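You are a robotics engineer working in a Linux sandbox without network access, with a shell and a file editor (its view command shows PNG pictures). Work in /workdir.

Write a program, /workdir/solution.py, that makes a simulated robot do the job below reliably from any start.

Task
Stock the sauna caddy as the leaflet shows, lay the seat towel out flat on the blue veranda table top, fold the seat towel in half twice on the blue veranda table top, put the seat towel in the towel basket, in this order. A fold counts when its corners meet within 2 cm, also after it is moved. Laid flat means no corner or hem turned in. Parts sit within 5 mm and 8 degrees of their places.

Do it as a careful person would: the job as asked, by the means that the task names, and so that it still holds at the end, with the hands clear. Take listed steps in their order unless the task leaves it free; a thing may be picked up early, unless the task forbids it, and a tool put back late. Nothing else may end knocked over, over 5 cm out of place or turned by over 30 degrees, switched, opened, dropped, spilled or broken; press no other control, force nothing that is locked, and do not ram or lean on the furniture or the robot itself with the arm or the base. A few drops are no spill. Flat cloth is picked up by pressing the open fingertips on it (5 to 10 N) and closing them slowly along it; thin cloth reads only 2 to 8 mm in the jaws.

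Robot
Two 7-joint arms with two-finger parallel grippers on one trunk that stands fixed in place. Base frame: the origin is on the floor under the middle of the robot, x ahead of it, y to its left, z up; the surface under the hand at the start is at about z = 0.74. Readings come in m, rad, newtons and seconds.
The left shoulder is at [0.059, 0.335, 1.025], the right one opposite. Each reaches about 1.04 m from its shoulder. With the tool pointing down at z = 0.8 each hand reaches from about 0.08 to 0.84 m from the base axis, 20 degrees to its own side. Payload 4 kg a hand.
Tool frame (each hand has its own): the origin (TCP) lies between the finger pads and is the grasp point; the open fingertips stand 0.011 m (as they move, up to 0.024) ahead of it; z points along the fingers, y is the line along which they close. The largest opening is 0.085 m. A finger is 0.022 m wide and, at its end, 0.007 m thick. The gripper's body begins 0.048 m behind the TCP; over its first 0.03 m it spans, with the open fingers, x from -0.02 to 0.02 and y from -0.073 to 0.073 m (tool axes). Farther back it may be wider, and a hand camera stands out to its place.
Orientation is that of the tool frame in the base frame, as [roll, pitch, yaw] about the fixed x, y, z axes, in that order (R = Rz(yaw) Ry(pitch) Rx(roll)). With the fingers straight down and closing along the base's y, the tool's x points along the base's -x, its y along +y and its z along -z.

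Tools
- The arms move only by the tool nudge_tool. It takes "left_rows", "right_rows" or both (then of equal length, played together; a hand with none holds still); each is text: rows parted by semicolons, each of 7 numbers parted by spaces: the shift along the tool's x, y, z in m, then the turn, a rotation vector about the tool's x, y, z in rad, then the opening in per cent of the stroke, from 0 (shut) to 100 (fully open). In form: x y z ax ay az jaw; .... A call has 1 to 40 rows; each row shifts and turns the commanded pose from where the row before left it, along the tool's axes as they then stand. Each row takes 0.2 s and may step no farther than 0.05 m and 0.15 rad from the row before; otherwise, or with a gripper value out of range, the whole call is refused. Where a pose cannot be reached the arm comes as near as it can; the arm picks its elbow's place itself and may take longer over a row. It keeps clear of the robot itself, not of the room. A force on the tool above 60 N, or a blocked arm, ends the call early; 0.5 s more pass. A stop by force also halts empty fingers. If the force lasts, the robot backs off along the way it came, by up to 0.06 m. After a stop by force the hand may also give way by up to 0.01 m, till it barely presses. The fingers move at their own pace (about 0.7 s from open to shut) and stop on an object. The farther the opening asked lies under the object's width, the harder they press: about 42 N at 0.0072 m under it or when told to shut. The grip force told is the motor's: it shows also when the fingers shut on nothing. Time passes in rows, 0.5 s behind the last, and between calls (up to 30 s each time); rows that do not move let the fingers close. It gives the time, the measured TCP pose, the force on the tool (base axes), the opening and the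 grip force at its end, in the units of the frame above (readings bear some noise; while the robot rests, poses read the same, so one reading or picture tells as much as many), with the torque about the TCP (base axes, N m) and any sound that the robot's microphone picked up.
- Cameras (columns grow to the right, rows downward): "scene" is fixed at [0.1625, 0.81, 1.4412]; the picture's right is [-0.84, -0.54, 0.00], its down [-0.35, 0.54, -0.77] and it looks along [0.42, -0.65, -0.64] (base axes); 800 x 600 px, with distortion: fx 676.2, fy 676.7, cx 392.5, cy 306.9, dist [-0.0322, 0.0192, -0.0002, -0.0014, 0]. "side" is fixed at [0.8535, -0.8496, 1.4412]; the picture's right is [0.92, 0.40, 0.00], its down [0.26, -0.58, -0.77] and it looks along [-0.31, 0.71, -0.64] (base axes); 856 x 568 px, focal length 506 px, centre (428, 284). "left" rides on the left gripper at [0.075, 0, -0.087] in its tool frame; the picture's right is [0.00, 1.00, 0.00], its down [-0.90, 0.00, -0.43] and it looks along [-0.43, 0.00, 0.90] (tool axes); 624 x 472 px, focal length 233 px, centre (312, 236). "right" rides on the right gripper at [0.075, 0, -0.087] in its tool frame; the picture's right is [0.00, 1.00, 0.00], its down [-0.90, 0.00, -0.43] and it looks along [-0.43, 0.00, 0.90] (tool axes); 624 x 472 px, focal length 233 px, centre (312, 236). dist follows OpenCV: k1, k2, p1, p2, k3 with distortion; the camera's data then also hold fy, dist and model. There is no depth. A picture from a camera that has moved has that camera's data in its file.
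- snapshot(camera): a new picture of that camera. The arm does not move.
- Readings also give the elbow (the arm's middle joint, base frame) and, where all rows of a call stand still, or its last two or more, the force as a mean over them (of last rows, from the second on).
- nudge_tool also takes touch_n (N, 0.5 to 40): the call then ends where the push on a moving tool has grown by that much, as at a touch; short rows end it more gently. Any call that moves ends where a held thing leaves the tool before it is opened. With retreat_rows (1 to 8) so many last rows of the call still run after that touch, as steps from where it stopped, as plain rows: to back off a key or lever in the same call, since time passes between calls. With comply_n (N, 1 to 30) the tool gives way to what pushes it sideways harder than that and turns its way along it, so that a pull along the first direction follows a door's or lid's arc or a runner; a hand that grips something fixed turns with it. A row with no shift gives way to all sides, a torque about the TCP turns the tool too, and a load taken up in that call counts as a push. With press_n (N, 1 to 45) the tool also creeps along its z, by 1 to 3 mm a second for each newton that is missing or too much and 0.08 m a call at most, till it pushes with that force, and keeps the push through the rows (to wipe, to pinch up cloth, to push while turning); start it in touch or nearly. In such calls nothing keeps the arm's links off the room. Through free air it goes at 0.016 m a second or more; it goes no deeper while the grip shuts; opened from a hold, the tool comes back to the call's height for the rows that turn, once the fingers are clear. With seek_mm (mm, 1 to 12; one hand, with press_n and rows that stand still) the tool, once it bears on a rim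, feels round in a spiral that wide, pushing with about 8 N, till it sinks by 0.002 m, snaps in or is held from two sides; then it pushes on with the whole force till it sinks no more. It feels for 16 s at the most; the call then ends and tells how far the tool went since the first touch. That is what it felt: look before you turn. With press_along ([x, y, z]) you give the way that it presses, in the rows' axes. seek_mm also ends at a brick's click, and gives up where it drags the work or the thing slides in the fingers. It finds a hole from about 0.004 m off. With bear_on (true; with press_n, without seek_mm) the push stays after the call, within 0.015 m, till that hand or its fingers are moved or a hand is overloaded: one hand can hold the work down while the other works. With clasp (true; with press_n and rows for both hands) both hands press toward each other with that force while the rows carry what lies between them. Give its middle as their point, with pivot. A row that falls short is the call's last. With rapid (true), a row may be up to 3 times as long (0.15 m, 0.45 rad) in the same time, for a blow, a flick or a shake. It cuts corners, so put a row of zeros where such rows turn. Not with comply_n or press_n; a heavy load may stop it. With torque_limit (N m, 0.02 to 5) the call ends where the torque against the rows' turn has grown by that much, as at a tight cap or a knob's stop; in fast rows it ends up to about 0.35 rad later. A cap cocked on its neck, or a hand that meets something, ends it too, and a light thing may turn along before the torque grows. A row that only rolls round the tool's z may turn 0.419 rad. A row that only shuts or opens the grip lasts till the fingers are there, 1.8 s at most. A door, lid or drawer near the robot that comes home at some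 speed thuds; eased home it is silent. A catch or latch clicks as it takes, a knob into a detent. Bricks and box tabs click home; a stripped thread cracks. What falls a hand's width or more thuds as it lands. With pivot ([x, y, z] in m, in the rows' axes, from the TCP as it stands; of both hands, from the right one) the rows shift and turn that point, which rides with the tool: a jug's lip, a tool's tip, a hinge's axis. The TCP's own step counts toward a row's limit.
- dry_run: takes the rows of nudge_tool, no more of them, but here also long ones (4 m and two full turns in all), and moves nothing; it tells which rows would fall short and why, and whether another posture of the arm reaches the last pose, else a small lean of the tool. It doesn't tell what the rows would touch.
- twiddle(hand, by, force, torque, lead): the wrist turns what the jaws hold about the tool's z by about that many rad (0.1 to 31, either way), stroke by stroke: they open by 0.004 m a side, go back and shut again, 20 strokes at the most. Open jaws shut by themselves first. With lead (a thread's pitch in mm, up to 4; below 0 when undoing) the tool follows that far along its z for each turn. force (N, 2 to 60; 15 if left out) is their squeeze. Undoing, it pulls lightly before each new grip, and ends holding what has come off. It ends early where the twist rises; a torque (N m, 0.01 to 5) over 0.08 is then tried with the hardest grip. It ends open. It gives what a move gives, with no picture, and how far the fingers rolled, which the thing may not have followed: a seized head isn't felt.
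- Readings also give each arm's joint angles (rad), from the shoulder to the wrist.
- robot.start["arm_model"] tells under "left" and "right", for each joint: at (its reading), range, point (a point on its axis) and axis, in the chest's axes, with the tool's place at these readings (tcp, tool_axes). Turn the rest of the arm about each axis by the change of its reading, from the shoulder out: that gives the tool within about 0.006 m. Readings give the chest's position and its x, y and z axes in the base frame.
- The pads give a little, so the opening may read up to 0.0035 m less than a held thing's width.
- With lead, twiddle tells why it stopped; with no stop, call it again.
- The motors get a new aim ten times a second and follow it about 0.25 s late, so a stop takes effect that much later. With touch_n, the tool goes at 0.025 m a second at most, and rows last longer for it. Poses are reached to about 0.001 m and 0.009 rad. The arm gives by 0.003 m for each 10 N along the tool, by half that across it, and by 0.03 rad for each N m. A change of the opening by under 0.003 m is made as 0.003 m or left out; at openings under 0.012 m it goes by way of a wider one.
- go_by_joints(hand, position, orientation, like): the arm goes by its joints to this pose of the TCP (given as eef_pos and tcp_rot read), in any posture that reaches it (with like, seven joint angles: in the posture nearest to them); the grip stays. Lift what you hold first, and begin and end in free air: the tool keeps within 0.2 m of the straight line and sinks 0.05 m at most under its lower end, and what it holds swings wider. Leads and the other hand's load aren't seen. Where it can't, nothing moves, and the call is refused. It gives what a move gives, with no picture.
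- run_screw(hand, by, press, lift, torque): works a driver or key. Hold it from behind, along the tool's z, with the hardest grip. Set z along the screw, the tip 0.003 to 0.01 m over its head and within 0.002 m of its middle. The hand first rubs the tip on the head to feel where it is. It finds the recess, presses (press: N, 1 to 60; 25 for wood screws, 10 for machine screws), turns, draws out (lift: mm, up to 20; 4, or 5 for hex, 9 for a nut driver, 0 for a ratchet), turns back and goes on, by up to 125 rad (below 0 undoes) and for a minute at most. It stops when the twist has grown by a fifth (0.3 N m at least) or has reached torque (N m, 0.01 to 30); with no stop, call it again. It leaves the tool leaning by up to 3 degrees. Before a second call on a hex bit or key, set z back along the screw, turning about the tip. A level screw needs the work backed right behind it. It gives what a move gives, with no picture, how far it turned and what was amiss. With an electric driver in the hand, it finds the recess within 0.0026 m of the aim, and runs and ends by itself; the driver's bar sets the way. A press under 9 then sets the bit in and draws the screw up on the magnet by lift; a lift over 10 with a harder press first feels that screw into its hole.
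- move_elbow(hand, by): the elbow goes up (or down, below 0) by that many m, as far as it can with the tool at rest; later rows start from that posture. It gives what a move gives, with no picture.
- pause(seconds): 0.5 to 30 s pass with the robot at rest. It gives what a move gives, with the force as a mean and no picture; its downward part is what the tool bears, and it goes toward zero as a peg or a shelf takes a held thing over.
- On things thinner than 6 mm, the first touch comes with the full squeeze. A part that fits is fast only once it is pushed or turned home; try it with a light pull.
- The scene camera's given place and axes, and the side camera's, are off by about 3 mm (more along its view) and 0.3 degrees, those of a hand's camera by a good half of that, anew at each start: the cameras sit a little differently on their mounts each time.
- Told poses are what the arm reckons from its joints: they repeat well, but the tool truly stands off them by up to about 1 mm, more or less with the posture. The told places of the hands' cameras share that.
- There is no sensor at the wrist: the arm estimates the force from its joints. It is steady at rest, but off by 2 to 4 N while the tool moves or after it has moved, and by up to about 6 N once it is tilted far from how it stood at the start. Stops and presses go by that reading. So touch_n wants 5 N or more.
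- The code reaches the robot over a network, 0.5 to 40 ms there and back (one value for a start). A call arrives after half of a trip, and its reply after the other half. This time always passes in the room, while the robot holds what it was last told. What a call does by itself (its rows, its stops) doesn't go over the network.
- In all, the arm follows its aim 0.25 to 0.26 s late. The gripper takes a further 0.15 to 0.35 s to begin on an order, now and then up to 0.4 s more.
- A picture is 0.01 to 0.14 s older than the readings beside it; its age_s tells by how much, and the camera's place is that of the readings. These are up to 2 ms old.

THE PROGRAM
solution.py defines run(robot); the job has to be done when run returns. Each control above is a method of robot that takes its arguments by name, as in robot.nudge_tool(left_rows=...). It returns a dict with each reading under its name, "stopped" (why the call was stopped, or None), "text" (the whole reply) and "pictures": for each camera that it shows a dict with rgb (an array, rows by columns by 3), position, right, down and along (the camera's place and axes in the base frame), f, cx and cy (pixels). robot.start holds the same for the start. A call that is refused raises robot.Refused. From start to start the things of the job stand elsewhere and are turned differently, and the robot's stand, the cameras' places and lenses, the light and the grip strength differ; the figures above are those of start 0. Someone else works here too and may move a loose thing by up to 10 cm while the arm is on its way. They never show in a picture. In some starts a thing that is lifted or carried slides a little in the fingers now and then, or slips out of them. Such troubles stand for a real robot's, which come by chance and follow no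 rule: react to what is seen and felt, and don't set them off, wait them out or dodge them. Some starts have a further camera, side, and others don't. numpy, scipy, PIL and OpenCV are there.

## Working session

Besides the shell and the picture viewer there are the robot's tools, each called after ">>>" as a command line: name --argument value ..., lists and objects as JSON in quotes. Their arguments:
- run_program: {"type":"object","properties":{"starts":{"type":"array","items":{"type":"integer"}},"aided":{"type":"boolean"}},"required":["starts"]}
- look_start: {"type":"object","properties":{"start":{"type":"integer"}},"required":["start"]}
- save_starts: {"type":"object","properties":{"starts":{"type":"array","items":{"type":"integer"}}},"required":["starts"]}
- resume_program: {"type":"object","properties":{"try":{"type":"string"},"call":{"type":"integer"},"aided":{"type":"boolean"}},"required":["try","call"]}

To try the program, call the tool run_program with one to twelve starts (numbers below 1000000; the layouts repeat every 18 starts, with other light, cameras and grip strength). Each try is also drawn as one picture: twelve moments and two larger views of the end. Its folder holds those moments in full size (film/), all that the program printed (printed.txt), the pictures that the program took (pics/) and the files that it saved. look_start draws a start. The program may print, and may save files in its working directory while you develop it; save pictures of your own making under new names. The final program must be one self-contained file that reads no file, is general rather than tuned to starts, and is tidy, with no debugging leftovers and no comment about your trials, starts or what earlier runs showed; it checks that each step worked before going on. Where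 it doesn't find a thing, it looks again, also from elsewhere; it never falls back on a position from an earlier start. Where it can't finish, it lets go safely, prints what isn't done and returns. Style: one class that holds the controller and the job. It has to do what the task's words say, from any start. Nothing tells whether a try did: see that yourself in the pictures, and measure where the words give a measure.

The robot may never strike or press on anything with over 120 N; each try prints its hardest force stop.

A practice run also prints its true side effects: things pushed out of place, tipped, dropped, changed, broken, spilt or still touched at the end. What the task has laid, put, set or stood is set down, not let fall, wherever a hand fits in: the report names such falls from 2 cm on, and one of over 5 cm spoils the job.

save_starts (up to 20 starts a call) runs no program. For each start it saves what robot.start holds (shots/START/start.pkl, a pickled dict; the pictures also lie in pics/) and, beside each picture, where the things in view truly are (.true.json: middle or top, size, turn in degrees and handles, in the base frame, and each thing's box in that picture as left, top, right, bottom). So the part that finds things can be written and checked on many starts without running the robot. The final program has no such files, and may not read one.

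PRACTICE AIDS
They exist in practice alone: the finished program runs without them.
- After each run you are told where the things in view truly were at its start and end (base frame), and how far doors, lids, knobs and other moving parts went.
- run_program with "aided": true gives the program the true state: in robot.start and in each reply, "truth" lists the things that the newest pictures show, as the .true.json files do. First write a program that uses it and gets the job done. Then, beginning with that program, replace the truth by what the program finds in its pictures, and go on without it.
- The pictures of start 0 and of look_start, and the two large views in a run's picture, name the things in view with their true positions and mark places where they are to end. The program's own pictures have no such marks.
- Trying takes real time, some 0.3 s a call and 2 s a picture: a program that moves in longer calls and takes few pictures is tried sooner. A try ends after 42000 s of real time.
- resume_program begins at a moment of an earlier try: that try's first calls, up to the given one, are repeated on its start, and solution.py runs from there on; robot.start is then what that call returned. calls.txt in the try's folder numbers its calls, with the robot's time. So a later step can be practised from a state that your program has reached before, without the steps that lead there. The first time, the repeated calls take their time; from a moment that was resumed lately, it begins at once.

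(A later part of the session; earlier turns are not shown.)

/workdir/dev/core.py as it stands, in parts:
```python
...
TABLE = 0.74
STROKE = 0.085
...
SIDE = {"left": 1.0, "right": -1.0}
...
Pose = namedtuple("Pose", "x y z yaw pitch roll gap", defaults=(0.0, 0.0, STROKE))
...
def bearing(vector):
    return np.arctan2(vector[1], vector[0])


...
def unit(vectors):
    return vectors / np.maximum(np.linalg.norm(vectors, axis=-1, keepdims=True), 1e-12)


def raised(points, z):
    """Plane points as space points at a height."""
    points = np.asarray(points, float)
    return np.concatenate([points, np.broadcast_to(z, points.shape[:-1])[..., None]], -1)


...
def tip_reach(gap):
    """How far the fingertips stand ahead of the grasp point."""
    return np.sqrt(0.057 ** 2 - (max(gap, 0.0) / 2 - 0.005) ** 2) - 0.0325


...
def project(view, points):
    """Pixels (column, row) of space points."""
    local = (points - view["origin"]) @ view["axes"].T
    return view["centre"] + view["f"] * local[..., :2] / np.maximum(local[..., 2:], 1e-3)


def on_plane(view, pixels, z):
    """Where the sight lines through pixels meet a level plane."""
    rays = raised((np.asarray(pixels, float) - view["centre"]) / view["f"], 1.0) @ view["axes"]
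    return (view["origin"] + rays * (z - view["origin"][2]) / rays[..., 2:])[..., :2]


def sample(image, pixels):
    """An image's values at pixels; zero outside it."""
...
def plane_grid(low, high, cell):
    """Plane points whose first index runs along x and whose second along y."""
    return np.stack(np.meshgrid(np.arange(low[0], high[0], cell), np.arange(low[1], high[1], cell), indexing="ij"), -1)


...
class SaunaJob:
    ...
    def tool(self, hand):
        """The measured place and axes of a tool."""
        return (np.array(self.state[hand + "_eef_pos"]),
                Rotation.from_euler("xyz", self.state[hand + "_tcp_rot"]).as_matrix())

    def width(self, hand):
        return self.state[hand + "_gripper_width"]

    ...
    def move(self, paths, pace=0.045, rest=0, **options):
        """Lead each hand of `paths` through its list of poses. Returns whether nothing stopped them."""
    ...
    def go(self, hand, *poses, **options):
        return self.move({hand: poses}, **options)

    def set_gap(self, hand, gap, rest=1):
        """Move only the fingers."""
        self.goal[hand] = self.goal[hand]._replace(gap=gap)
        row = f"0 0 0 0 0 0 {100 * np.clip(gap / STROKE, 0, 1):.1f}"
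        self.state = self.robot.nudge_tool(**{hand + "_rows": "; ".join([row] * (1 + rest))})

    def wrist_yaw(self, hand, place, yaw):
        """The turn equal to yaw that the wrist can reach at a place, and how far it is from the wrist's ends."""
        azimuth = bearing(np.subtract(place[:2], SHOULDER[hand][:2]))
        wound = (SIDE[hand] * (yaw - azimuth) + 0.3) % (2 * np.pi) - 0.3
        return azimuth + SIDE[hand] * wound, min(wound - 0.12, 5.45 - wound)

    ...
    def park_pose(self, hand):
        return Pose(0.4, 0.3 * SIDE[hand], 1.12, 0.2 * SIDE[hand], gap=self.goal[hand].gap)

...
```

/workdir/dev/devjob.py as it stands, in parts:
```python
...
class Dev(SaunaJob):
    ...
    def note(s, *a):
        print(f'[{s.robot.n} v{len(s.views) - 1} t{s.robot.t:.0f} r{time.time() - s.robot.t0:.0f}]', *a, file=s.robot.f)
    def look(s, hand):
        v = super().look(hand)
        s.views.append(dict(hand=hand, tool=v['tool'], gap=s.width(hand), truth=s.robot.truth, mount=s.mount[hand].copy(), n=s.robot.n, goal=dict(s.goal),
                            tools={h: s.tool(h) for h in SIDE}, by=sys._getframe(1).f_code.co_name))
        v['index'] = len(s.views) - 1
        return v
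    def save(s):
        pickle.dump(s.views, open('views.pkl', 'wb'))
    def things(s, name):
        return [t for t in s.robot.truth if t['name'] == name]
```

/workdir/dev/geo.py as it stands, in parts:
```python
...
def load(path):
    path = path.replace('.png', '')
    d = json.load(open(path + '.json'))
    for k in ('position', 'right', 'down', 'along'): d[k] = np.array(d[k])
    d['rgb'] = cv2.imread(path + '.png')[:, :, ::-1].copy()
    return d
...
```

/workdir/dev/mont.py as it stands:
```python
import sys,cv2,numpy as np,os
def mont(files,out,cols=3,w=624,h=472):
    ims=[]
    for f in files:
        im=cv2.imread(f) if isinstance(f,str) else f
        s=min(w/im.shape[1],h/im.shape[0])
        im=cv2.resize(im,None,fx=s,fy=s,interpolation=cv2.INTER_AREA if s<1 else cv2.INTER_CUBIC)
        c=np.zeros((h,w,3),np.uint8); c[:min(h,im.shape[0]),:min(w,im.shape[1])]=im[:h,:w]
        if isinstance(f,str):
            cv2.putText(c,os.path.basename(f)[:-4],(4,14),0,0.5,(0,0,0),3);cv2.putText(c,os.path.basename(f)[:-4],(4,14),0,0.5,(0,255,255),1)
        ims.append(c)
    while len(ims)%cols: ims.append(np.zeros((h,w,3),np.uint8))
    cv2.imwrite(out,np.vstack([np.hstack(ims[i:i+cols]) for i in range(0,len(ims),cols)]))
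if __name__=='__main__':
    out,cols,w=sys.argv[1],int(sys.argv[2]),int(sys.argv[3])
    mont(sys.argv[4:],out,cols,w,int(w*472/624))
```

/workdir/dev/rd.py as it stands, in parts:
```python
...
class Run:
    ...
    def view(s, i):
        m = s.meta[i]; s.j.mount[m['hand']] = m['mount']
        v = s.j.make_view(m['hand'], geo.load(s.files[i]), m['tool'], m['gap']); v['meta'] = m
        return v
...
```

View /workdir/v/a.png

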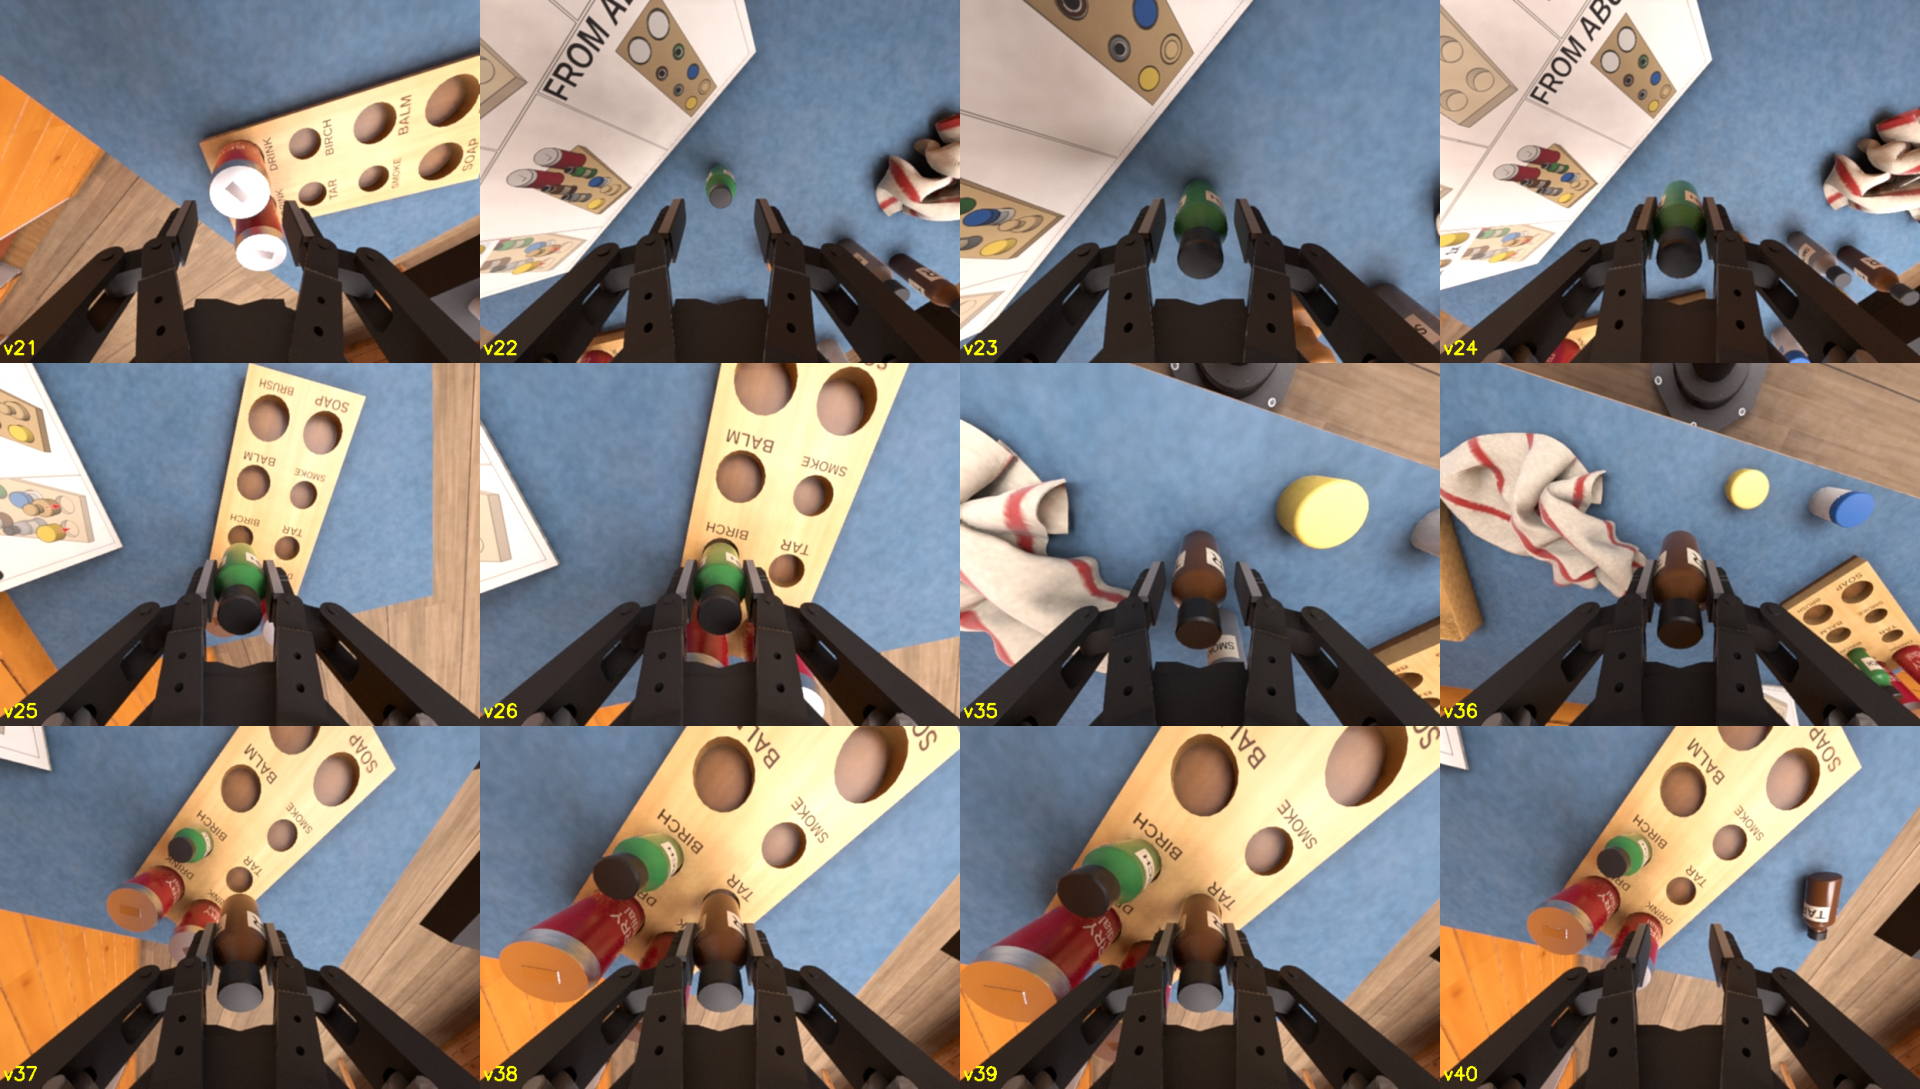

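```bash
cd /workdir; python3 - <<'E'
import json,glob
for s in (0,3,10):
    for f in sorted(glob.glob(f'shots/{s}/pics/*.true.json'))[:1]:
        d=json.load(open(f))
        d=d if isinstance(d,list) else d.get('things',d)
        for t in d:
            if 'towel' in t['name']: print(s,t)
E
ls runs/003_start5 runs/003_start5/pics runs/005_start14/pics | head -70; cat dev/t2.py dev/t3.py dev/geo.py
```

```text
0 {'name': 'seat towel', 'centre': [0.546, -0.115, 0.759], 'corners': [[0.429, -0.126, 0.75], [0.507, -0.282, 0.752], [0.636, -0.107, 0.763], [0.572, 0.015, 0.752]], 'top_z': 0.802, 'own_corners': [[0.556, -0.01, 0.741], [0.611, -0.158, 0.741], [0.492, -0.231, 0.742], [0.447, -0.064, 0.756]], 'lies_open': 0.27, 'box': [0, 127, 193, 261]}
0 {'name': 'towel basket', 'top': [0.595, -0.42, 0.745], 'size': [0.215, 0.265], 'yaw': -90.0}
0 {'name': 'towel basket', 'centre': [0.595, -0.42, 0.76], 'size': [0.225, 0.275, 0.04], 'yaw': -90.0, 'tilt': 0, 'foot_top_z': [0.74, 0.78], 'box': [0, 214, 46, 308]}
3 {'name': 'seat towel', 'centre': [0.446, 0.035, 0.759], 'corners': [[0.329, 0.024, 0.75], [0.407, -0.132, 0.752], [0.536, 0.043, 0.763], [0.472, 0.165, 0.752]], 'top_z': 0.802, 'own_corners': [[0.456, 0.14, 0.741], [0.511, -0.008, 0.741], [0.392, -0.081, 0.742], [0.347, 0.086, 0.756]], 'lies_open': 0.27, 'box': [0, 108, 164, 230]}
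3 {'name': 'towel basket', 'top': [0.465, -0.278, 0.745], 'size': [0.215, 0.265], 'yaw': -90.0}
3 {'name': 'towel basket', 'centre': [0.465, -0.278, 0.76], 'size': [0.225, 0.275, 0.04], 'yaw': -90.0, 'tilt': 0, 'foot_top_z': [0.74, 0.78], 'box': [0, 211, 23, 263]}
10 {'name': 'seat towel', 'centre': [0.465, 0.053, 0.761], 'corners': [[0.37, 0.055, 0.743], [0.441, -0.109, 0.76], [0.552, 0.073, 0.756], [0.478, 0.175, 0.754]], 'top_z': 0.805, 'own_corners': [[0.469, 0.169, 0.741], [0.53, 0.02, 0.741], [0.432, -0.065, 0.741], [0.41, 0.116, 0.743]], 'lies_open': 0.24, 'box': [45, 137, 223, 241]}
10 {'name': 'towel basket', 'top': [0.557, -0.292, 0.745], 'size': [0.215, 0.265], 'yaw': -90.0}
10 {'name': 'towel basket', 'centre': [0.557, -0.292, 0.76], 'size': [0.225, 0.275, 0.04], 'yaw': -90.0, 'tilt': 0, 'foot_top_z': [0.74, 0.78], 'box': [0, 168, 77, 306]}
runs/003_start5:
calls.txt
film
film.png
pics
printed.txt
solution.py

runs/003_start5/pics:
000_left.json
000_left.png
000_right.json
000_right.png
000_scene.json
000_scene.png
000_side.json
000_side.png
013_right.json
013_right.png
016_right.json
016_right.png
018_right.json
018_right.png
020_right.json
020_right.png
023_right.json
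023_right.png
025_right.json
025_right.png
028_right.json
028_right.png
034_left.json
034_left.png
036_left.json
036_left.png

runs/005_start14/pics:
000_left.json
000_left.png
000_right.json
000_right.png
000_scene.json
000_scene.png
000_side.json
000_side.png
008_left.json
008_left.png
013_left.json
013_left.png
import sys; sys.path.insert(0,'/workdir/dev')
from geo import *
ims=[]
for n in ('013','016','018','020','025','028'):
    p=load(f'runs/003_start5/pics/{n}_right')
    res=0.0006
    u,v=np.meshgrid(np.arange(-0.12,0.12,res),np.arange(0.22,-0.04,-res))
    X=np.stack([0.4998+u,0.1505+0*u,1.0504+v],-1)
    uv=project(p,X).astype(np.float32)
    r=cv2.remap(p['rgb'],uv[...,0],uv[...,1],cv2.INTER_CUBIC)
    r=(255*(r/255.)**0.55).astype(np.uint8)
    r=cv2.resize(r,None,fx=1.5,fy=1.5)
    for k in range(-12,13,2):
        x=int((k/100+0.12)/res*1.5); cv2.line(r,(x,0),(x,r.shape[0]),(0,255,0) if k else (255,0,0),1)
    for k in range(-4,22,2):
        y=int((0.22-k/100)/res*1.5); cv2.line(r,(0,y),(r.shape[1],y),(0,255,0) if k else (255,0,0),1)
    ims.append(r)
cv2.imwrite('v/a.png',np.vstack([np.hstack(ims[:3]),np.hstack(ims[3:])])[...,::-1])
a=cv2.imread('runs/003_start5/pics/036_left.png')[60:400,80:580][::-1,::-1]
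cv2.imwrite('v/b.png',cv2.resize(a,None,fx=3,fy=3,interpolation=cv2.INTER_CUBIC))
import sys,pickle,glob; sys.path.insert(0,'/workdir/dev')
from geo import *
L=pickle.load(open(glob.glob('runs/005*/log.pkl')[0],'rb'))
rows=[]
for tag,c,p,pose,truth in L:
    ims=[]
    for t in truth:
        if t.get('size',[1])[0]>0.06 or 'size' not in t: continue
        c=np.array(t['centre']); d=c[:2]-p['position'][:2]; d/=np.linalg.norm(d)
        res=0.0003
        u,v=np.meshgrid(np.arange(-0.036,0.036,res),np.arange(0.12,-0.02,-res))
        X=np.stack([c[0]+u*d[1],c[1]-u*d[0],0.74+v],-1)
        uv=project(p,X).astype(np.float32)-0.5
        r=cv2.remap(p['rgb'],uv[...,0],uv[...,1],cv2.INTER_CUBIC)
        for k in range(-3,4):
            x=int((k/100+0.036)/res); r[::4,x]=(0,255,0)
        for k in range(0,11):
            y=int((0.12-k/100)/res); r[y,::4]=(0,255,0) if k%5 else (255,255,0)
        ims.append(r)
    while len(ims)<8: ims.append(ims[0]*0)
    rows.append(np.hstack(ims))
cv2.imwrite('v/a.png',np.vstack(rows)[...,::-1])
import cv2, json, numpy as np
def load(path):
    path = path.replace('.png', '')
    d = json.load(open(path + '.json'))
    for k in ('position', 'right', 'down', 'along'): d[k] = np.array(d[k])
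    d['rgb'] = cv2.imread(path + '.png')[:, :, ::-1].copy()
    return d
def project(p, X):
    X = np.asarray(X, float) - p['position']
    z = X @ p['along']; x = X @ p['right'] / z; y = X @ p['down'] / z
    if 'dist' in p:
        k1, k2, p1, p2, k3 = p['dist']; r = x * x + y * y
        g = 1 + r * (k1 + r * (k2 + r * k3))
        x, y = x * g + 2 * p1 * x * y + p2 * (r + 2 * x * x), y * g + p1 * (r + 2 * y * y) + 2 * p2 * x * y
    return np.stack([p['cx'] + p['f'] * x, p['cy'] + p.get('fy', p['f']) * y], -1)
def rect(p, c, yaw, w, h, z, res):
    u, v = np.meshgrid(np.arange(-w / 2, w / 2, res), np.arange(h / 2, -h / 2, -res))
    X = np.stack([c[0] + u * np.cos(yaw) - v * np.sin(yaw), c[1] + u * np.sin(yaw) + v * np.cos(yaw), np.full_like(u, z)], -1)
    uv = project(p, X).astype(np.float32)
    return cv2.remap(p['rgb'], uv[..., 0], uv[..., 1], cv2.INTER_CUBIC)
```

```bash
cd /workdir; python3 dev/mont.py v/a.png 4 480 $(ls runs/003_start5/pics/*.png | tail -12)
```

```text
(no output)
```

View /workdir/v/a.png

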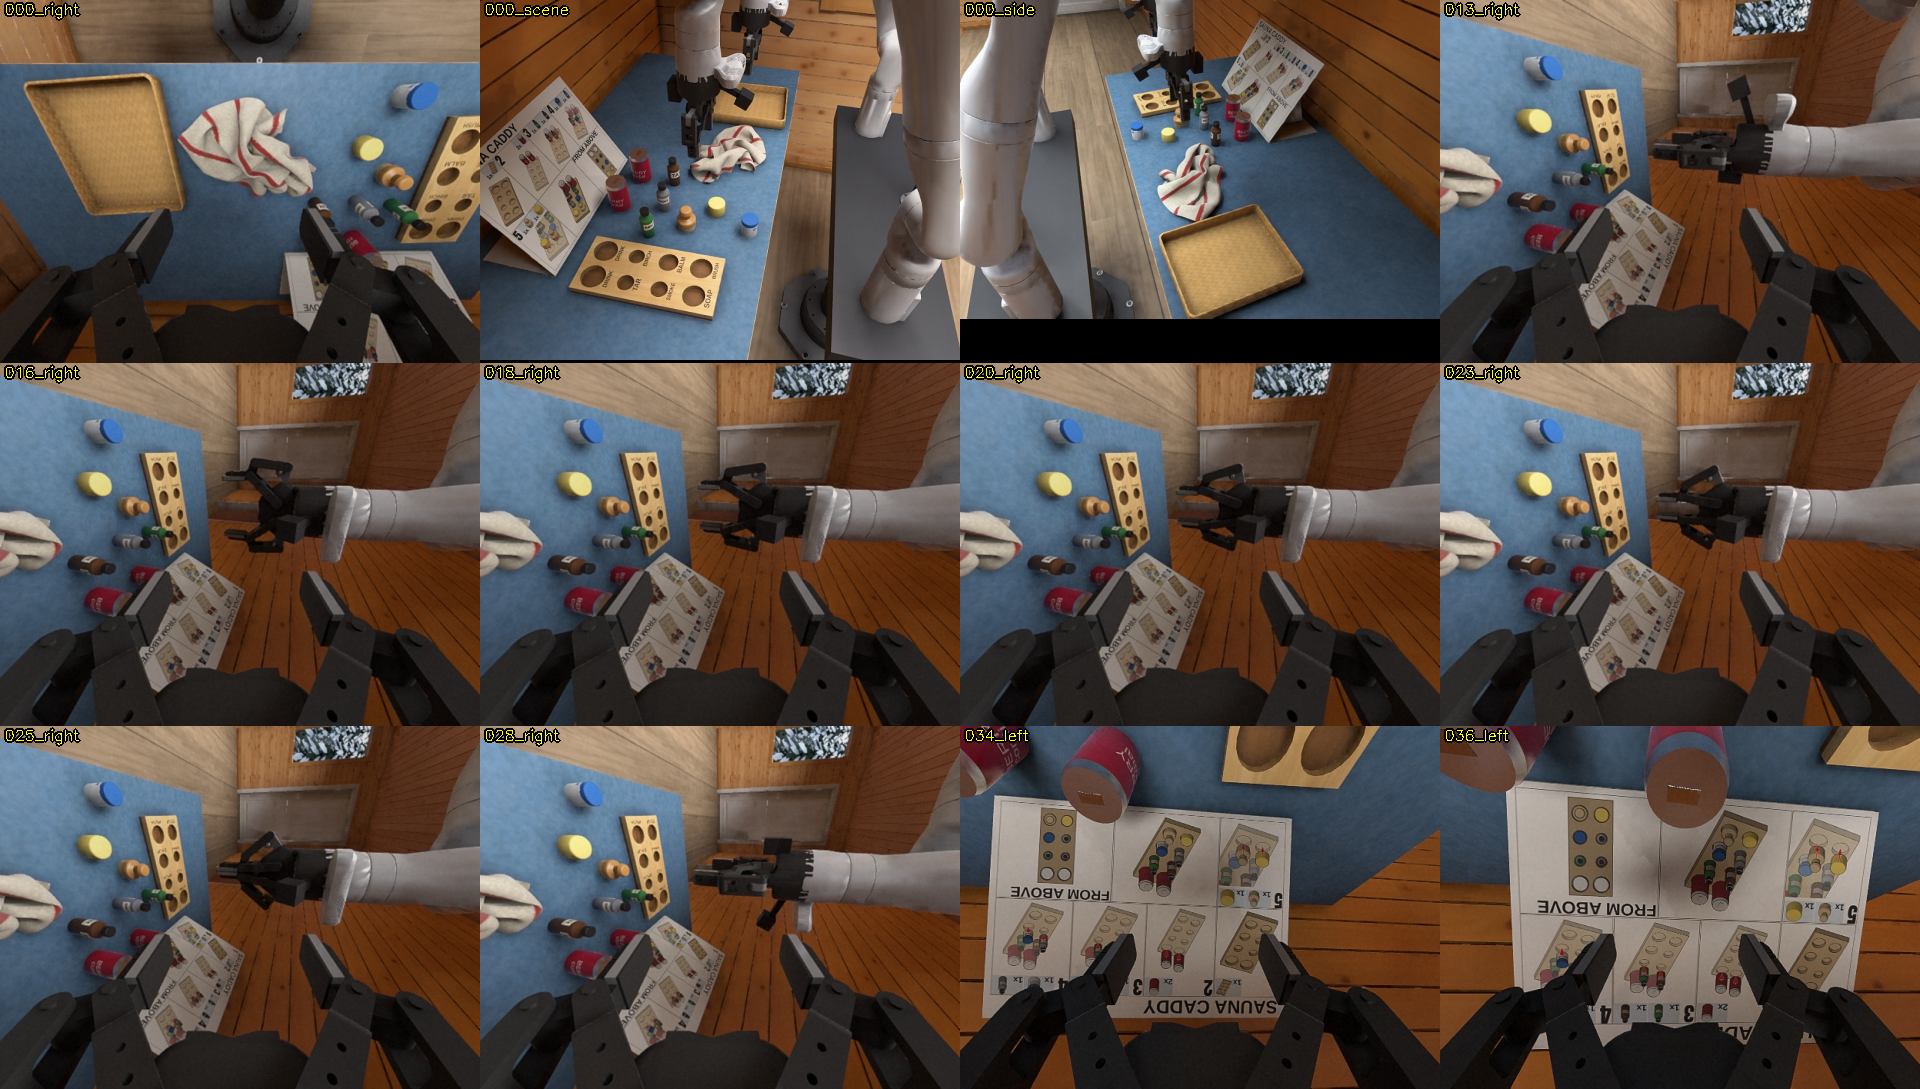

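```bash
cd /workdir; tail -3 runs/006_start3/calls.txt | cut -c1-200; for s in 3 6 13 15; do tail -1 runs/006_start$s/calls.txt | cut -c1-60; done; grep -h "commanded pose now lies" runs/006_start3/log.txt | head -1
cat > dev/top.py <<'E'
from rd import *
def top(v, c, half, cell=0.0006, z=TABLE+0.002, marks=True):
    g = plane_grid(np.array(c)-half, np.array(c)+half, cell)[::-1, ::-1]
    im = (np.clip(sample(v['rgb'], project(v, raised(g, z))),0,1)*255).astype(np.uint8)[..., ::-1].copy()
    px = lambda p: (int((c[1]+half-p[1])/cell), int((c[0]+half-p[0])/cell))
    if marks:
        for t in v['meta']['truth'] or []:
            if t['name']=='seat towel':
                for i,p in enumerate(t['own_corners']):
                    q = on_plane(v, project(v, np.array(p)), z)
                    cv2.circle(im, px(q), 4, (0,255,0), 1); cv2.putText(im, str(i), (px(q)[0]+5,px(q)[1]-5), 0, 0.5, (0,255,0), 1)
    return im, px
E
cd dev; python3 - <<'E'
from top import *
ims=[]
for d in ('006_start3','006_start10','006_start15'):
    r=Run(d); v=r.view(0); t=[t for t in v['meta']['truth'] if t['name']=='seat towel'][0]
    ims.append(top(v,t['centre'][:2],0.18)[0])
mont(ims,'/workdir/v/a.png',3,600,600)
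E
```

```text
170 203.0 s nudge_tool
171 206.7 s nudge_tool
172 206.7 s snapshot
172 206.7 s snapshot
166 180.3 s snapshot
181 216.9 s snapshot
166 187.9 s snapshot
[33 v12 t60 r58] down [0.2 0.1 3.7] [1.3, 0.5, -0.3] stopped in row 1 (left hand): the force on the tool changed by as much as was asked; the commanded pose now lies on the row's line, as far along as the tool got
```

View /workdir/v/a.png

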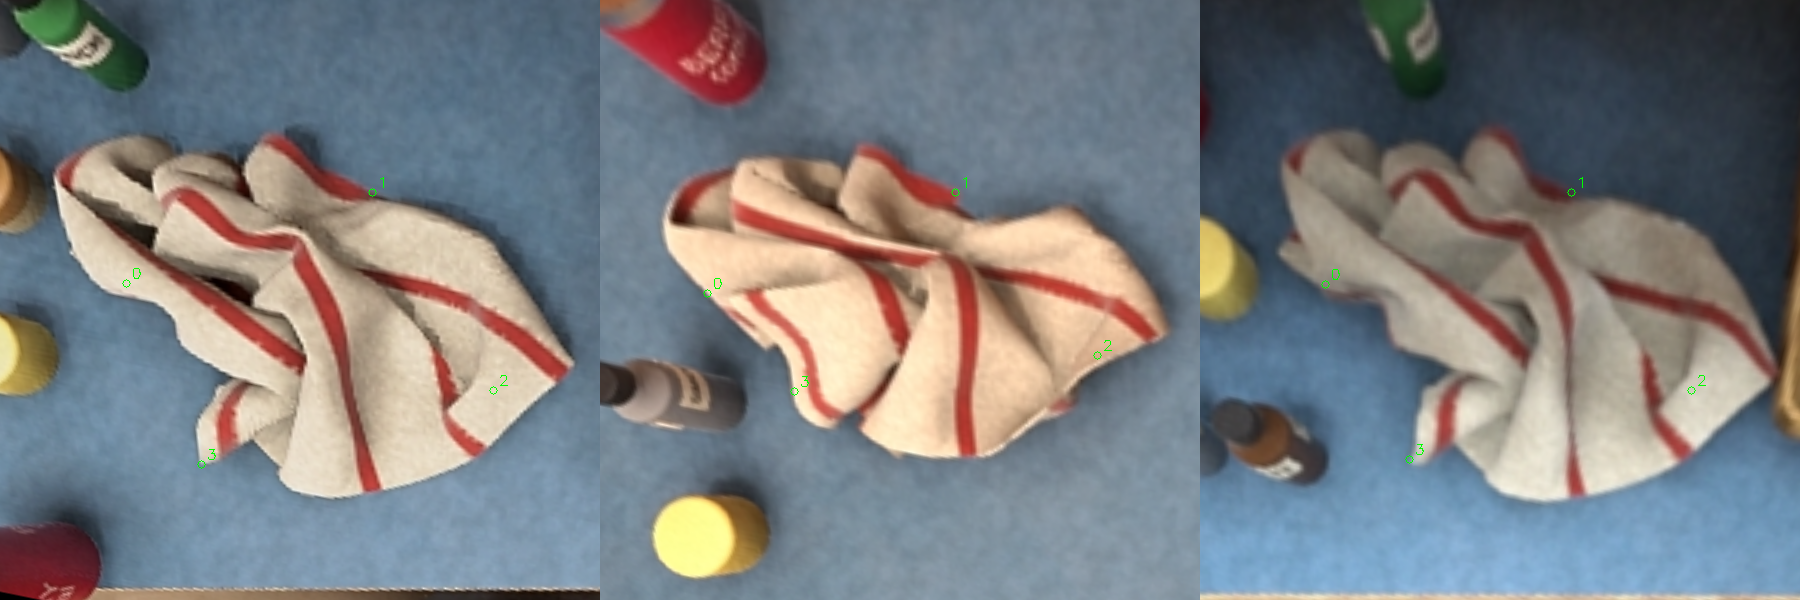

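```bash
cd /workdir; cat > dev/tw1.py <<'E'
from devjob import *
OTHER = {'left': 'right', 'right': 'left'}
CELL = 0.0015
class T(Dev):
    def truth(s):
        return (s.things('seat towel') or [None])[0]
    def tell(s, tag):
        t = s.truth()
        if t: s.note(tag, 'open', t['lies_open'], 'top', t['top_z'], t['own_corners'], 'w', s.width('left'), s.width('right'))
    def outline(s, v, near):
        g = plane_grid(np.array(near) - 0.5, np.array(near) + 0.5, CELL)
        px = project(v, raised(g, TABLE + 0.003))
        rgb = sample(cv2.GaussianBlur(v['rgb'], (0, 0), 0.6), px); free = sample(v['free'], px) > 0.5
        r, gg, b = np.moveaxis(rgb + 0.01, -1, 0)
        m = free & (r > 0.92 * b) & (r > 0.15) & ((b > 0.62 * r) | (gg < 0.5 * r))
        m &= (g[..., 0] > s.tx - 0.34)
        m = cv2.morphologyEx(m.astype(np.uint8), cv2.MORPH_CLOSE, np.ones((3, 3), np.uint8))
        m = cv2.morphologyEx(m, cv2.MORPH_OPEN, np.ones((3, 3), np.uint8))
        cs = cv2.findContours(m, cv2.RETR_EXTERNAL, cv2.CHAIN_APPROX_NONE)[0]
        cs = [g[0, 0] + c[:, 0, ::-1] * CELL for c in cs if len(c) > 60]
        return max(cs, key=lambda c: cv2.pointPolygonTest(c.astype(np.float32), tuple(map(float, near)), True))
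    def yaw_for(s, hand, p, ang, prefer=None):
        """hand yaw that closes along ang"""
        c = [s.wrist_yaw(hand, p, ang - np.pi / 2 + k * np.pi) for k in (0, 1)]
        prefer = s.goal[hand].yaw if prefer is None else prefer
        return min(c, key=lambda t: abs(t[0] - prefer) + (10 if t[1] < 0 else 0))[0]
    def pinch(s, hand, p, yaw, gap=0.04, depth=0.002, steps=5, look=True, high=0.8):
        pose = Pose(p[0], p[1], 0.87, yaw, 0, 0, gap)
        s.go(hand, s.goal[hand]._replace(z=max(s.goal[hand].z, 0.87)), pose)
        s.go(hand, pose._replace(z=high))
        s.go(hand, pose._replace(z=TABLE + tip_reach(gap) - 0.006), touch_n=6)
        z = s.tool(hand)[0][2]
        s.note('touch', hand, np.round(p, 3), round(yaw, 2), 'tip z', round(z - tip_reach(gap), 4), s.state[hand + '_ft_force'])
        pose = pose._replace(z=z - depth)
        s.go(hand, pose, pose, *[pose._replace(gap=g) for g in np.linspace(gap, 0, steps + 1)[1:]], rest=3)
        s.note('shut', s.width(hand), s.state[hand + '_ft_force'], round(s.tool(hand)[0][2], 4))
        if look: s.look(hand)
    def over(s, hand, p, z=1.1):
        s.go(hand, s.goal[hand]._replace(z=max(s.goal[hand].z, 0.95)), Pose(p[0] + 0.06, p[1], z, 0.1 * SIDE[hand]), rest=1)
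        return s.look(hand)
    def scene(s):
        s.robot.snapshot(camera='scene')
def tip(c, d, reach=0.035):
    i = np.argmax(c @ d); n = len(c)
    legs = []
    for sgn in (1, -1):
        k = 1
        while np.linalg.norm(c[(i + sgn * k) % n] - c[i]) < reach: k += 1
        legs.append(unit(c[(i + sgn * k) % n] - c[i]))
    return c[i], unit(legs[0] + legs[1]), np.degrees(np.arccos(legs[0] @ legs[1]))
def exp1(robot):
    j = T(robot)
    try:
        j.move({h: [j.park_pose(h)._replace(gap=STROKE)] for h in SIDE})
        j.look('right')
        c0 = np.array(j.truth()['centre'][:2]); j.tx = c0[0] + 0.174; ty = c0[1] + 0.065
        X = j.tx - 0.14
        key = round(j.tx, 2), round(ty, 2)
        var = VAR.get(key, VAR['default']); j.note(key, var)
        gap, off, across = var
        c = j.outline(j.over('right', c0), c0)
        p, b, a = tip(c, np.array([0, 1.0]))
        j.go('right', j.park_pose('right'))
        j.pinch('left', p + 0.025 * b, j.yaw_for('left', p, bearing(b)), high=0.84)
        g = j.goal['left']
        j.go('left', g._replace(z=1.0, x=X, y=ty - 0.02), g._replace(z=1.2, x=X, y=ty - 0.05), rest=3); j.look('right'); j.tell('hang1'); j.scene()
        low = min(q[2] for q in j.truth()['own_corners']); L = 1.2 - low
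        j.go('left', g._replace(z=TABLE + L + 0.02, x=X, y=ty - 0.12), g._replace(z=TABLE + L - 0.12, x=X, y=ty + 0.02), g._replace(z=0.86, x=X, y=ty - 0.16 + L), pace=0.03, rest=1)
        c = j.outline(j.over('right', (X, ty - 0.1), 1.0), (X, ty)); j.tell('kite1')
        p, b, a = tip(c, np.array([0, -1.0])); j.note('tip', p, b, a)
        j.pinch('right', p + off * b, j.yaw_for('right', p, bearing(b) + across), gap)
        j.set_gap('left', 0.06, rest=3)
        g = j.goal['right']
        j.move({'left': [j.goal['left']._replace(z=1.0), j.park_pose('left')._replace(y=0.4)], 'right': [g._replace(z=0.95, y=g.y + 0.04), g._replace(z=1.22, x=X, y=ty + 0.05)]}, rest=3)
        j.look('right'); j.look('left'); j.tell('hang2'); j.scene()
        low = min(q[2] for q in j.truth()['own_corners']); L = 1.22 - low
        j.go('right', g._replace(z=min(1.22, TABLE + L + 0.02), x=X, y=ty + 0.14), g._replace(z=TABLE + L - 0.12, x=X, y=ty), g._replace(z=0.86, x=X, y=ty + 0.18 - L), pace=0.03, rest=1)
        c = j.outline(j.over('left', (X, ty + 0.12), 1.0), (X, ty)); j.tell('kite2')
        p, b, a = tip(c, np.array([0, 1.0])); j.note('tip', p, b, a)
        j.pinch('left', p + off * b, j.yaw_for('left', p, bearing(b) + across), gap)
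        gl, gr = j.goal['left'], j.goal['right']
        span = L - 0.07
        both = lambda x, z, span: {'left': gl._replace(x=x, y=ty + span / 2, z=z), 'right': gr._replace(x=x, y=ty - span / 2, z=z)}
        path = lambda *ps: {h: [p[h] for p in ps] for h in SIDE}
        j.move(path(both(X, 1.06, span)), rest=2); j.look('left'); j.tell('two'); j.scene()
        ok = j.move(path(both(X, 1.06, span + 0.09)), touch_n=5)
        span = j.tool('left')[0][1] - j.tool('right')[0][1]
        j.note('stretch', ok, span, L, j.state['left_ft_force'], j.state['right_ft_force']); j.look('left'); j.tell('taut'); j.scene()
        span -= 0.015
        j.move(path(both(X + 0.1, 1.0, span), both(X + 0.02, 0.9, span), both(X - 0.12, 0.775, span)), pace=0.03, rest=1)
        j.look('left'); j.look('right')
        j.move({h: [j.goal[h]._replace(gap=0.04)] * 4 + [j.goal[h]._replace(gap=0.04, z=0.95), j.park_pose(h)._replace(gap=STROKE)] for h in SIDE})
        j.over('right', (X, ty - 0.05)); j.tell('laid'); j.scene()
    finally:
        j.save()
VAR = {'default': (0.04, 0.02, 0.0)}
E
cat > solution.py <<'E'
import sys; sys.path.insert(0, '/workdir/dev')
import tw1
tw1.VAR[(0.62, 0.1)] = (0.04, 0.015, 0.0)
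tw1.VAR['default'] = (0.035, 0.028, 1.57)
run = tw1.exp1
E
python3 - <<'E'
import json,glob
for s in range(18):
    d=json.load(open(sorted(glob.glob(f'/workdir/shots/{s}/pics/*right.true.json'))[0]))
    d=d if isinstance(d,list) else d.get('things',d)
    allt={}
    for f in glob.glob(f'/workdir/shots/{s}/pics/*.true.json'):
        d=json.load(open(f)); d=d if isinstance(d,list) else d.get('things',d)
        for t in d:
            if 'centre' in t: allt[t['name']]=t
    c=allt['seat towel']['centre']
    print(s, 'table',round(c[0]+0.174,2), round(c[1]+0.065,2), *[(n.split()[-1], allt[n]['centre'][:2], allt[n]['yaw']) for n in allt if n.split()[-1] in('basket','caddy','leaflet')])
E
```

```text
0 table 0.72 -0.05 ('caddy', [0.624, 0.397], -97.0) ('basket', [0.595, -0.42], -90.0)
1 table 0.67 -0.1 ('caddy', [0.561, 0.389], -28.0) ('basket', [0.617, -0.441], -89.0)
2 table 0.57 -0.05 ('caddy', [0.458, 0.451], -72.0) ('leaflet', [0.767, 0.287], -89.0) ('basket', [0.52, -0.409], -95.0)
3 table 0.62 0.1 ('caddy', [0.473, 0.561], 115.0) ('basket', [0.465, -0.278], -90.0)
4 table 0.62 0.0 ('caddy', [0.492, 0.472], 64.0) ('basket', [0.488, -0.379], -107.0) ('leaflet', [0.845, 0.383], -89.0)
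5 table 0.67 0.0 ('caddy', [0.569, 0.392], -88.0) ('basket', [0.483, -0.354], -87.0) ('leaflet', [0.879, 0.236], -89.0)
6 table 0.57 0.0 ('caddy', [0.452, 0.451], -91.0) ('leaflet', [0.769, 0.408], -90.0) ('basket', [0.546, -0.383], -81.0)
7 table 0.57 0.0 ('caddy', [0.444, 0.397], -91.0) ('leaflet', [0.78, 0.308], -85.0) ('basket', [0.509, -0.388], -87.0)
8 table 0.62 -0.05 ('caddy', [0.51, 0.428], -89.0) ('leaflet', [0.812, 0.274], -98.0) ('basket', [0.468, -0.426], -107.0)
9 table 0.67 0.0 ('caddy', [0.526, 0.373], -91.0) ('basket', [0.51, -0.347], -94.0)
10 table 0.64 0.12 ('caddy', [0.498, 0.561], -101.0) ('basket', [0.557, -0.292], -90.0)
11 table 0.62 -0.05 ('caddy', [0.518, 0.431], -89.0) ('basket', [0.538, -0.43], -114.0) ('leaflet', [0.83, 0.223], -95.0)
12 table 0.57 0.0 ('caddy', [0.467, 0.405], -106.0) ('leaflet', [0.773, 0.359], -89.0) ('basket', [0.498, -0.393], -77.0)
13 table 0.62 -0.05 ('caddy', [0.469, 0.4], -133.0) ('basket', [0.441, -0.391], -91.0) ('leaflet', [0.825, 0.271], -86.0)
14 table 0.62 0.05 ('caddy', [0.52, 0.503], -80.0) ('leaflet', [0.832, 0.447], -87.0) ('basket', [0.586, -0.29], -92.0)
15 table 0.72 -0.05 ('caddy', [0.575, 0.432], 130.0) ('leaflet', [0.884, 0.228], -94.0) ('basket', [0.59, -0.401], -96.0)
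16 table 0.57 -0.05 ('caddy', [0.445, 0.461], 91.0) ('leaflet', [0.762, 0.264], -91.0) ('basket', [0.458, -0.416], -84.0)
17 table 0.62 0.1 ('caddy', [0.523, 0.588], -42.0) ('basket', [0.48, -0.276], -75.0)
```

>>> resume_program --try "006_start3" --call 172 --aided true

```text
start 3: the program ran to its end; ended at 273 s after 47 calls; force stops 0; side effects: none; picture: runs/007_start3/film.png
truly, at the start (base frame, m): sauna caddy middle [0.473, 0.561, 0.751], turned 115.0 degrees; brown scent bottle middle [0.479, 0.303, 0.785], turned 155.0 degrees; green scent bottle middle [0.588, 0.142, 0.785], turned 103.0 degrees; grey scent bottle middle [0.608, 0.213, 0.785], turned -35.0 degrees; foot balm pot middle [0.351, 0.342, 0.766], turned 102.0 degrees; round yellow soap middle [0.411, 0.201, 0.758], turned -47.0 degrees; round bath brush middle [0.508, 0.208, 0.773], turned 154.0 degrees; berry cordial can middle [0.285, 0.178, 0.786], turned 116.0 degrees; berry cordial can middle [0.569, 0.308, 0.786], turned 21.0 degrees; seat towel middle [0.446, 0.035, 0.759], its own corners [[0.456, 0.14, 0.741], [0.511, -0.008, 0.741], [0.392, -0.081, 0.742], [0.347, 0.086, 0.756]], 27% lying open; blue veranda table top top [0.62, 0.1, 0.74], turned -90.0 degrees; towel basket top [0.465, -0.278, 0.745], turned -90.0 degrees; towel basket middle [0.465, -0.278, 0.76], turned -90.0 degrees
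truly, at the end (base frame, m): sauna caddy middle [0.473, 0.561, 0.751], turned 115.0 degrees; brown scent bottle middle [0.447, 0.509, 0.793], turned 170.0 degrees; green scent bottle middle [0.417, 0.573, 0.793], turned 58.0 degrees; grey scent bottle middle [0.518, 0.541, 0.793], turned -27.0 degrees; foot balm pot middle [0.488, 0.605, 0.774], turned 103.0 degrees; round yellow soap middle [0.588, 0.575, 0.766], turned -47.0 degrees; round bath brush middle [0.559, 0.638, 0.781], turned 168.0 degrees; berry cordial can middle [0.379, 0.48, 0.794], turned 138.0 degrees; berry cordial can middle [0.349, 0.542, 0.794], turned 103.0 degrees; seat towel middle [0.412, 0.332, 0.763], its own corners [[0.451, 0.39, 0.756], [0.457, 0.378, 0.741], [0.345, 0.263, 0.741], [0.413, 0.423, 0.748]], 16% lying open; blue veranda table top top [0.62, 0.1, 0.74], turned -90.0 degrees; towel basket top [0.466, -0.287, 0.745], turned -89.0 degrees
```

>>> resume_program --try "006_start6" --call 166 --aided true

```text
start 6: the program ran to its end; ended at 243 s after 47 calls; force stops 0; side effects: none; picture: runs/008_start6/film.png
truly, at the start (base frame, m): sauna caddy middle [0.452, 0.451, 0.751], turned -91.0 degrees; brown scent bottle middle [0.365, 0.175, 0.785], turned -151.0 degrees; green scent bottle middle [0.666, 0.126, 0.785], turned 7.0 degrees; grey scent bottle middle [0.395, 0.267, 0.785], turned -158.0 degrees; foot balm pot middle [0.291, 0.272, 0.766], turned -63.0 degrees; round yellow soap middle [0.266, 0.156, 0.758], turned 153.0 degrees; round bath brush middle [0.615, 0.046, 0.773], turned -133.0 degrees; berry cordial can middle [0.445, 0.151, 0.786], turned 104.0 degrees; berry cordial can middle [0.474, 0.237, 0.786], turned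 122.0 degrees; seat towel middle [0.396, -0.065, 0.759], its own corners [[0.406, 0.04, 0.741], [0.461, -0.108, 0.741], [0.342, -0.181, 0.742], [0.297, -0.014, 0.756]], 27% lying open; blue veranda table top top [0.57, 0.0, 0.74], turned -90.0 degrees; towel basket top [0.546, -0.383, 0.745], turned -81.0 degrees; sauna caddy leaflet middle [0.769, 0.408, 0.873], turned -90.0 degrees; towel basket middle [0.546, -0.383, 0.76], turned -81.0 degrees
truly, at the end (base frame, m): sauna caddy middle [0.452, 0.451, 0.751], turned -91.0 degrees; brown scent bottle middle [0.496, 0.484, 0.793], turned -46.0 degrees; green scent bottle middle [0.492, 0.413, 0.793], turned -30.0 degrees; grey scent bottle middle [0.421, 0.485, 0.793], turned -158.0 degrees; foot balm pot middle [0.418, 0.415, 0.774], turned -63.0 degrees; round yellow soap middle [0.343, 0.487, 0.766], turned 153.0 degrees; round bath brush middle [0.341, 0.417, 0.781], turned -129.0 degrees; berry cordial can middle [0.573, 0.481, 0.794], turned 104.0 degrees; berry cordial can middle [0.572, 0.413, 0.794], turned 166.0 degrees; seat towel middle [0.417, 0.176, 0.755], its own corners [[0.312, 0.277, 0.763], [0.404, 0.173, 0.741], [0.443, -0.034, 0.741], [0.476, 0.284, 0.743]], 32% lying open; blue veranda table top top [0.57, 0.0, 0.74], turned -90.0 degrees; towel basket top [0.546, -0.383, 0.745], turned -81.0 degrees
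```

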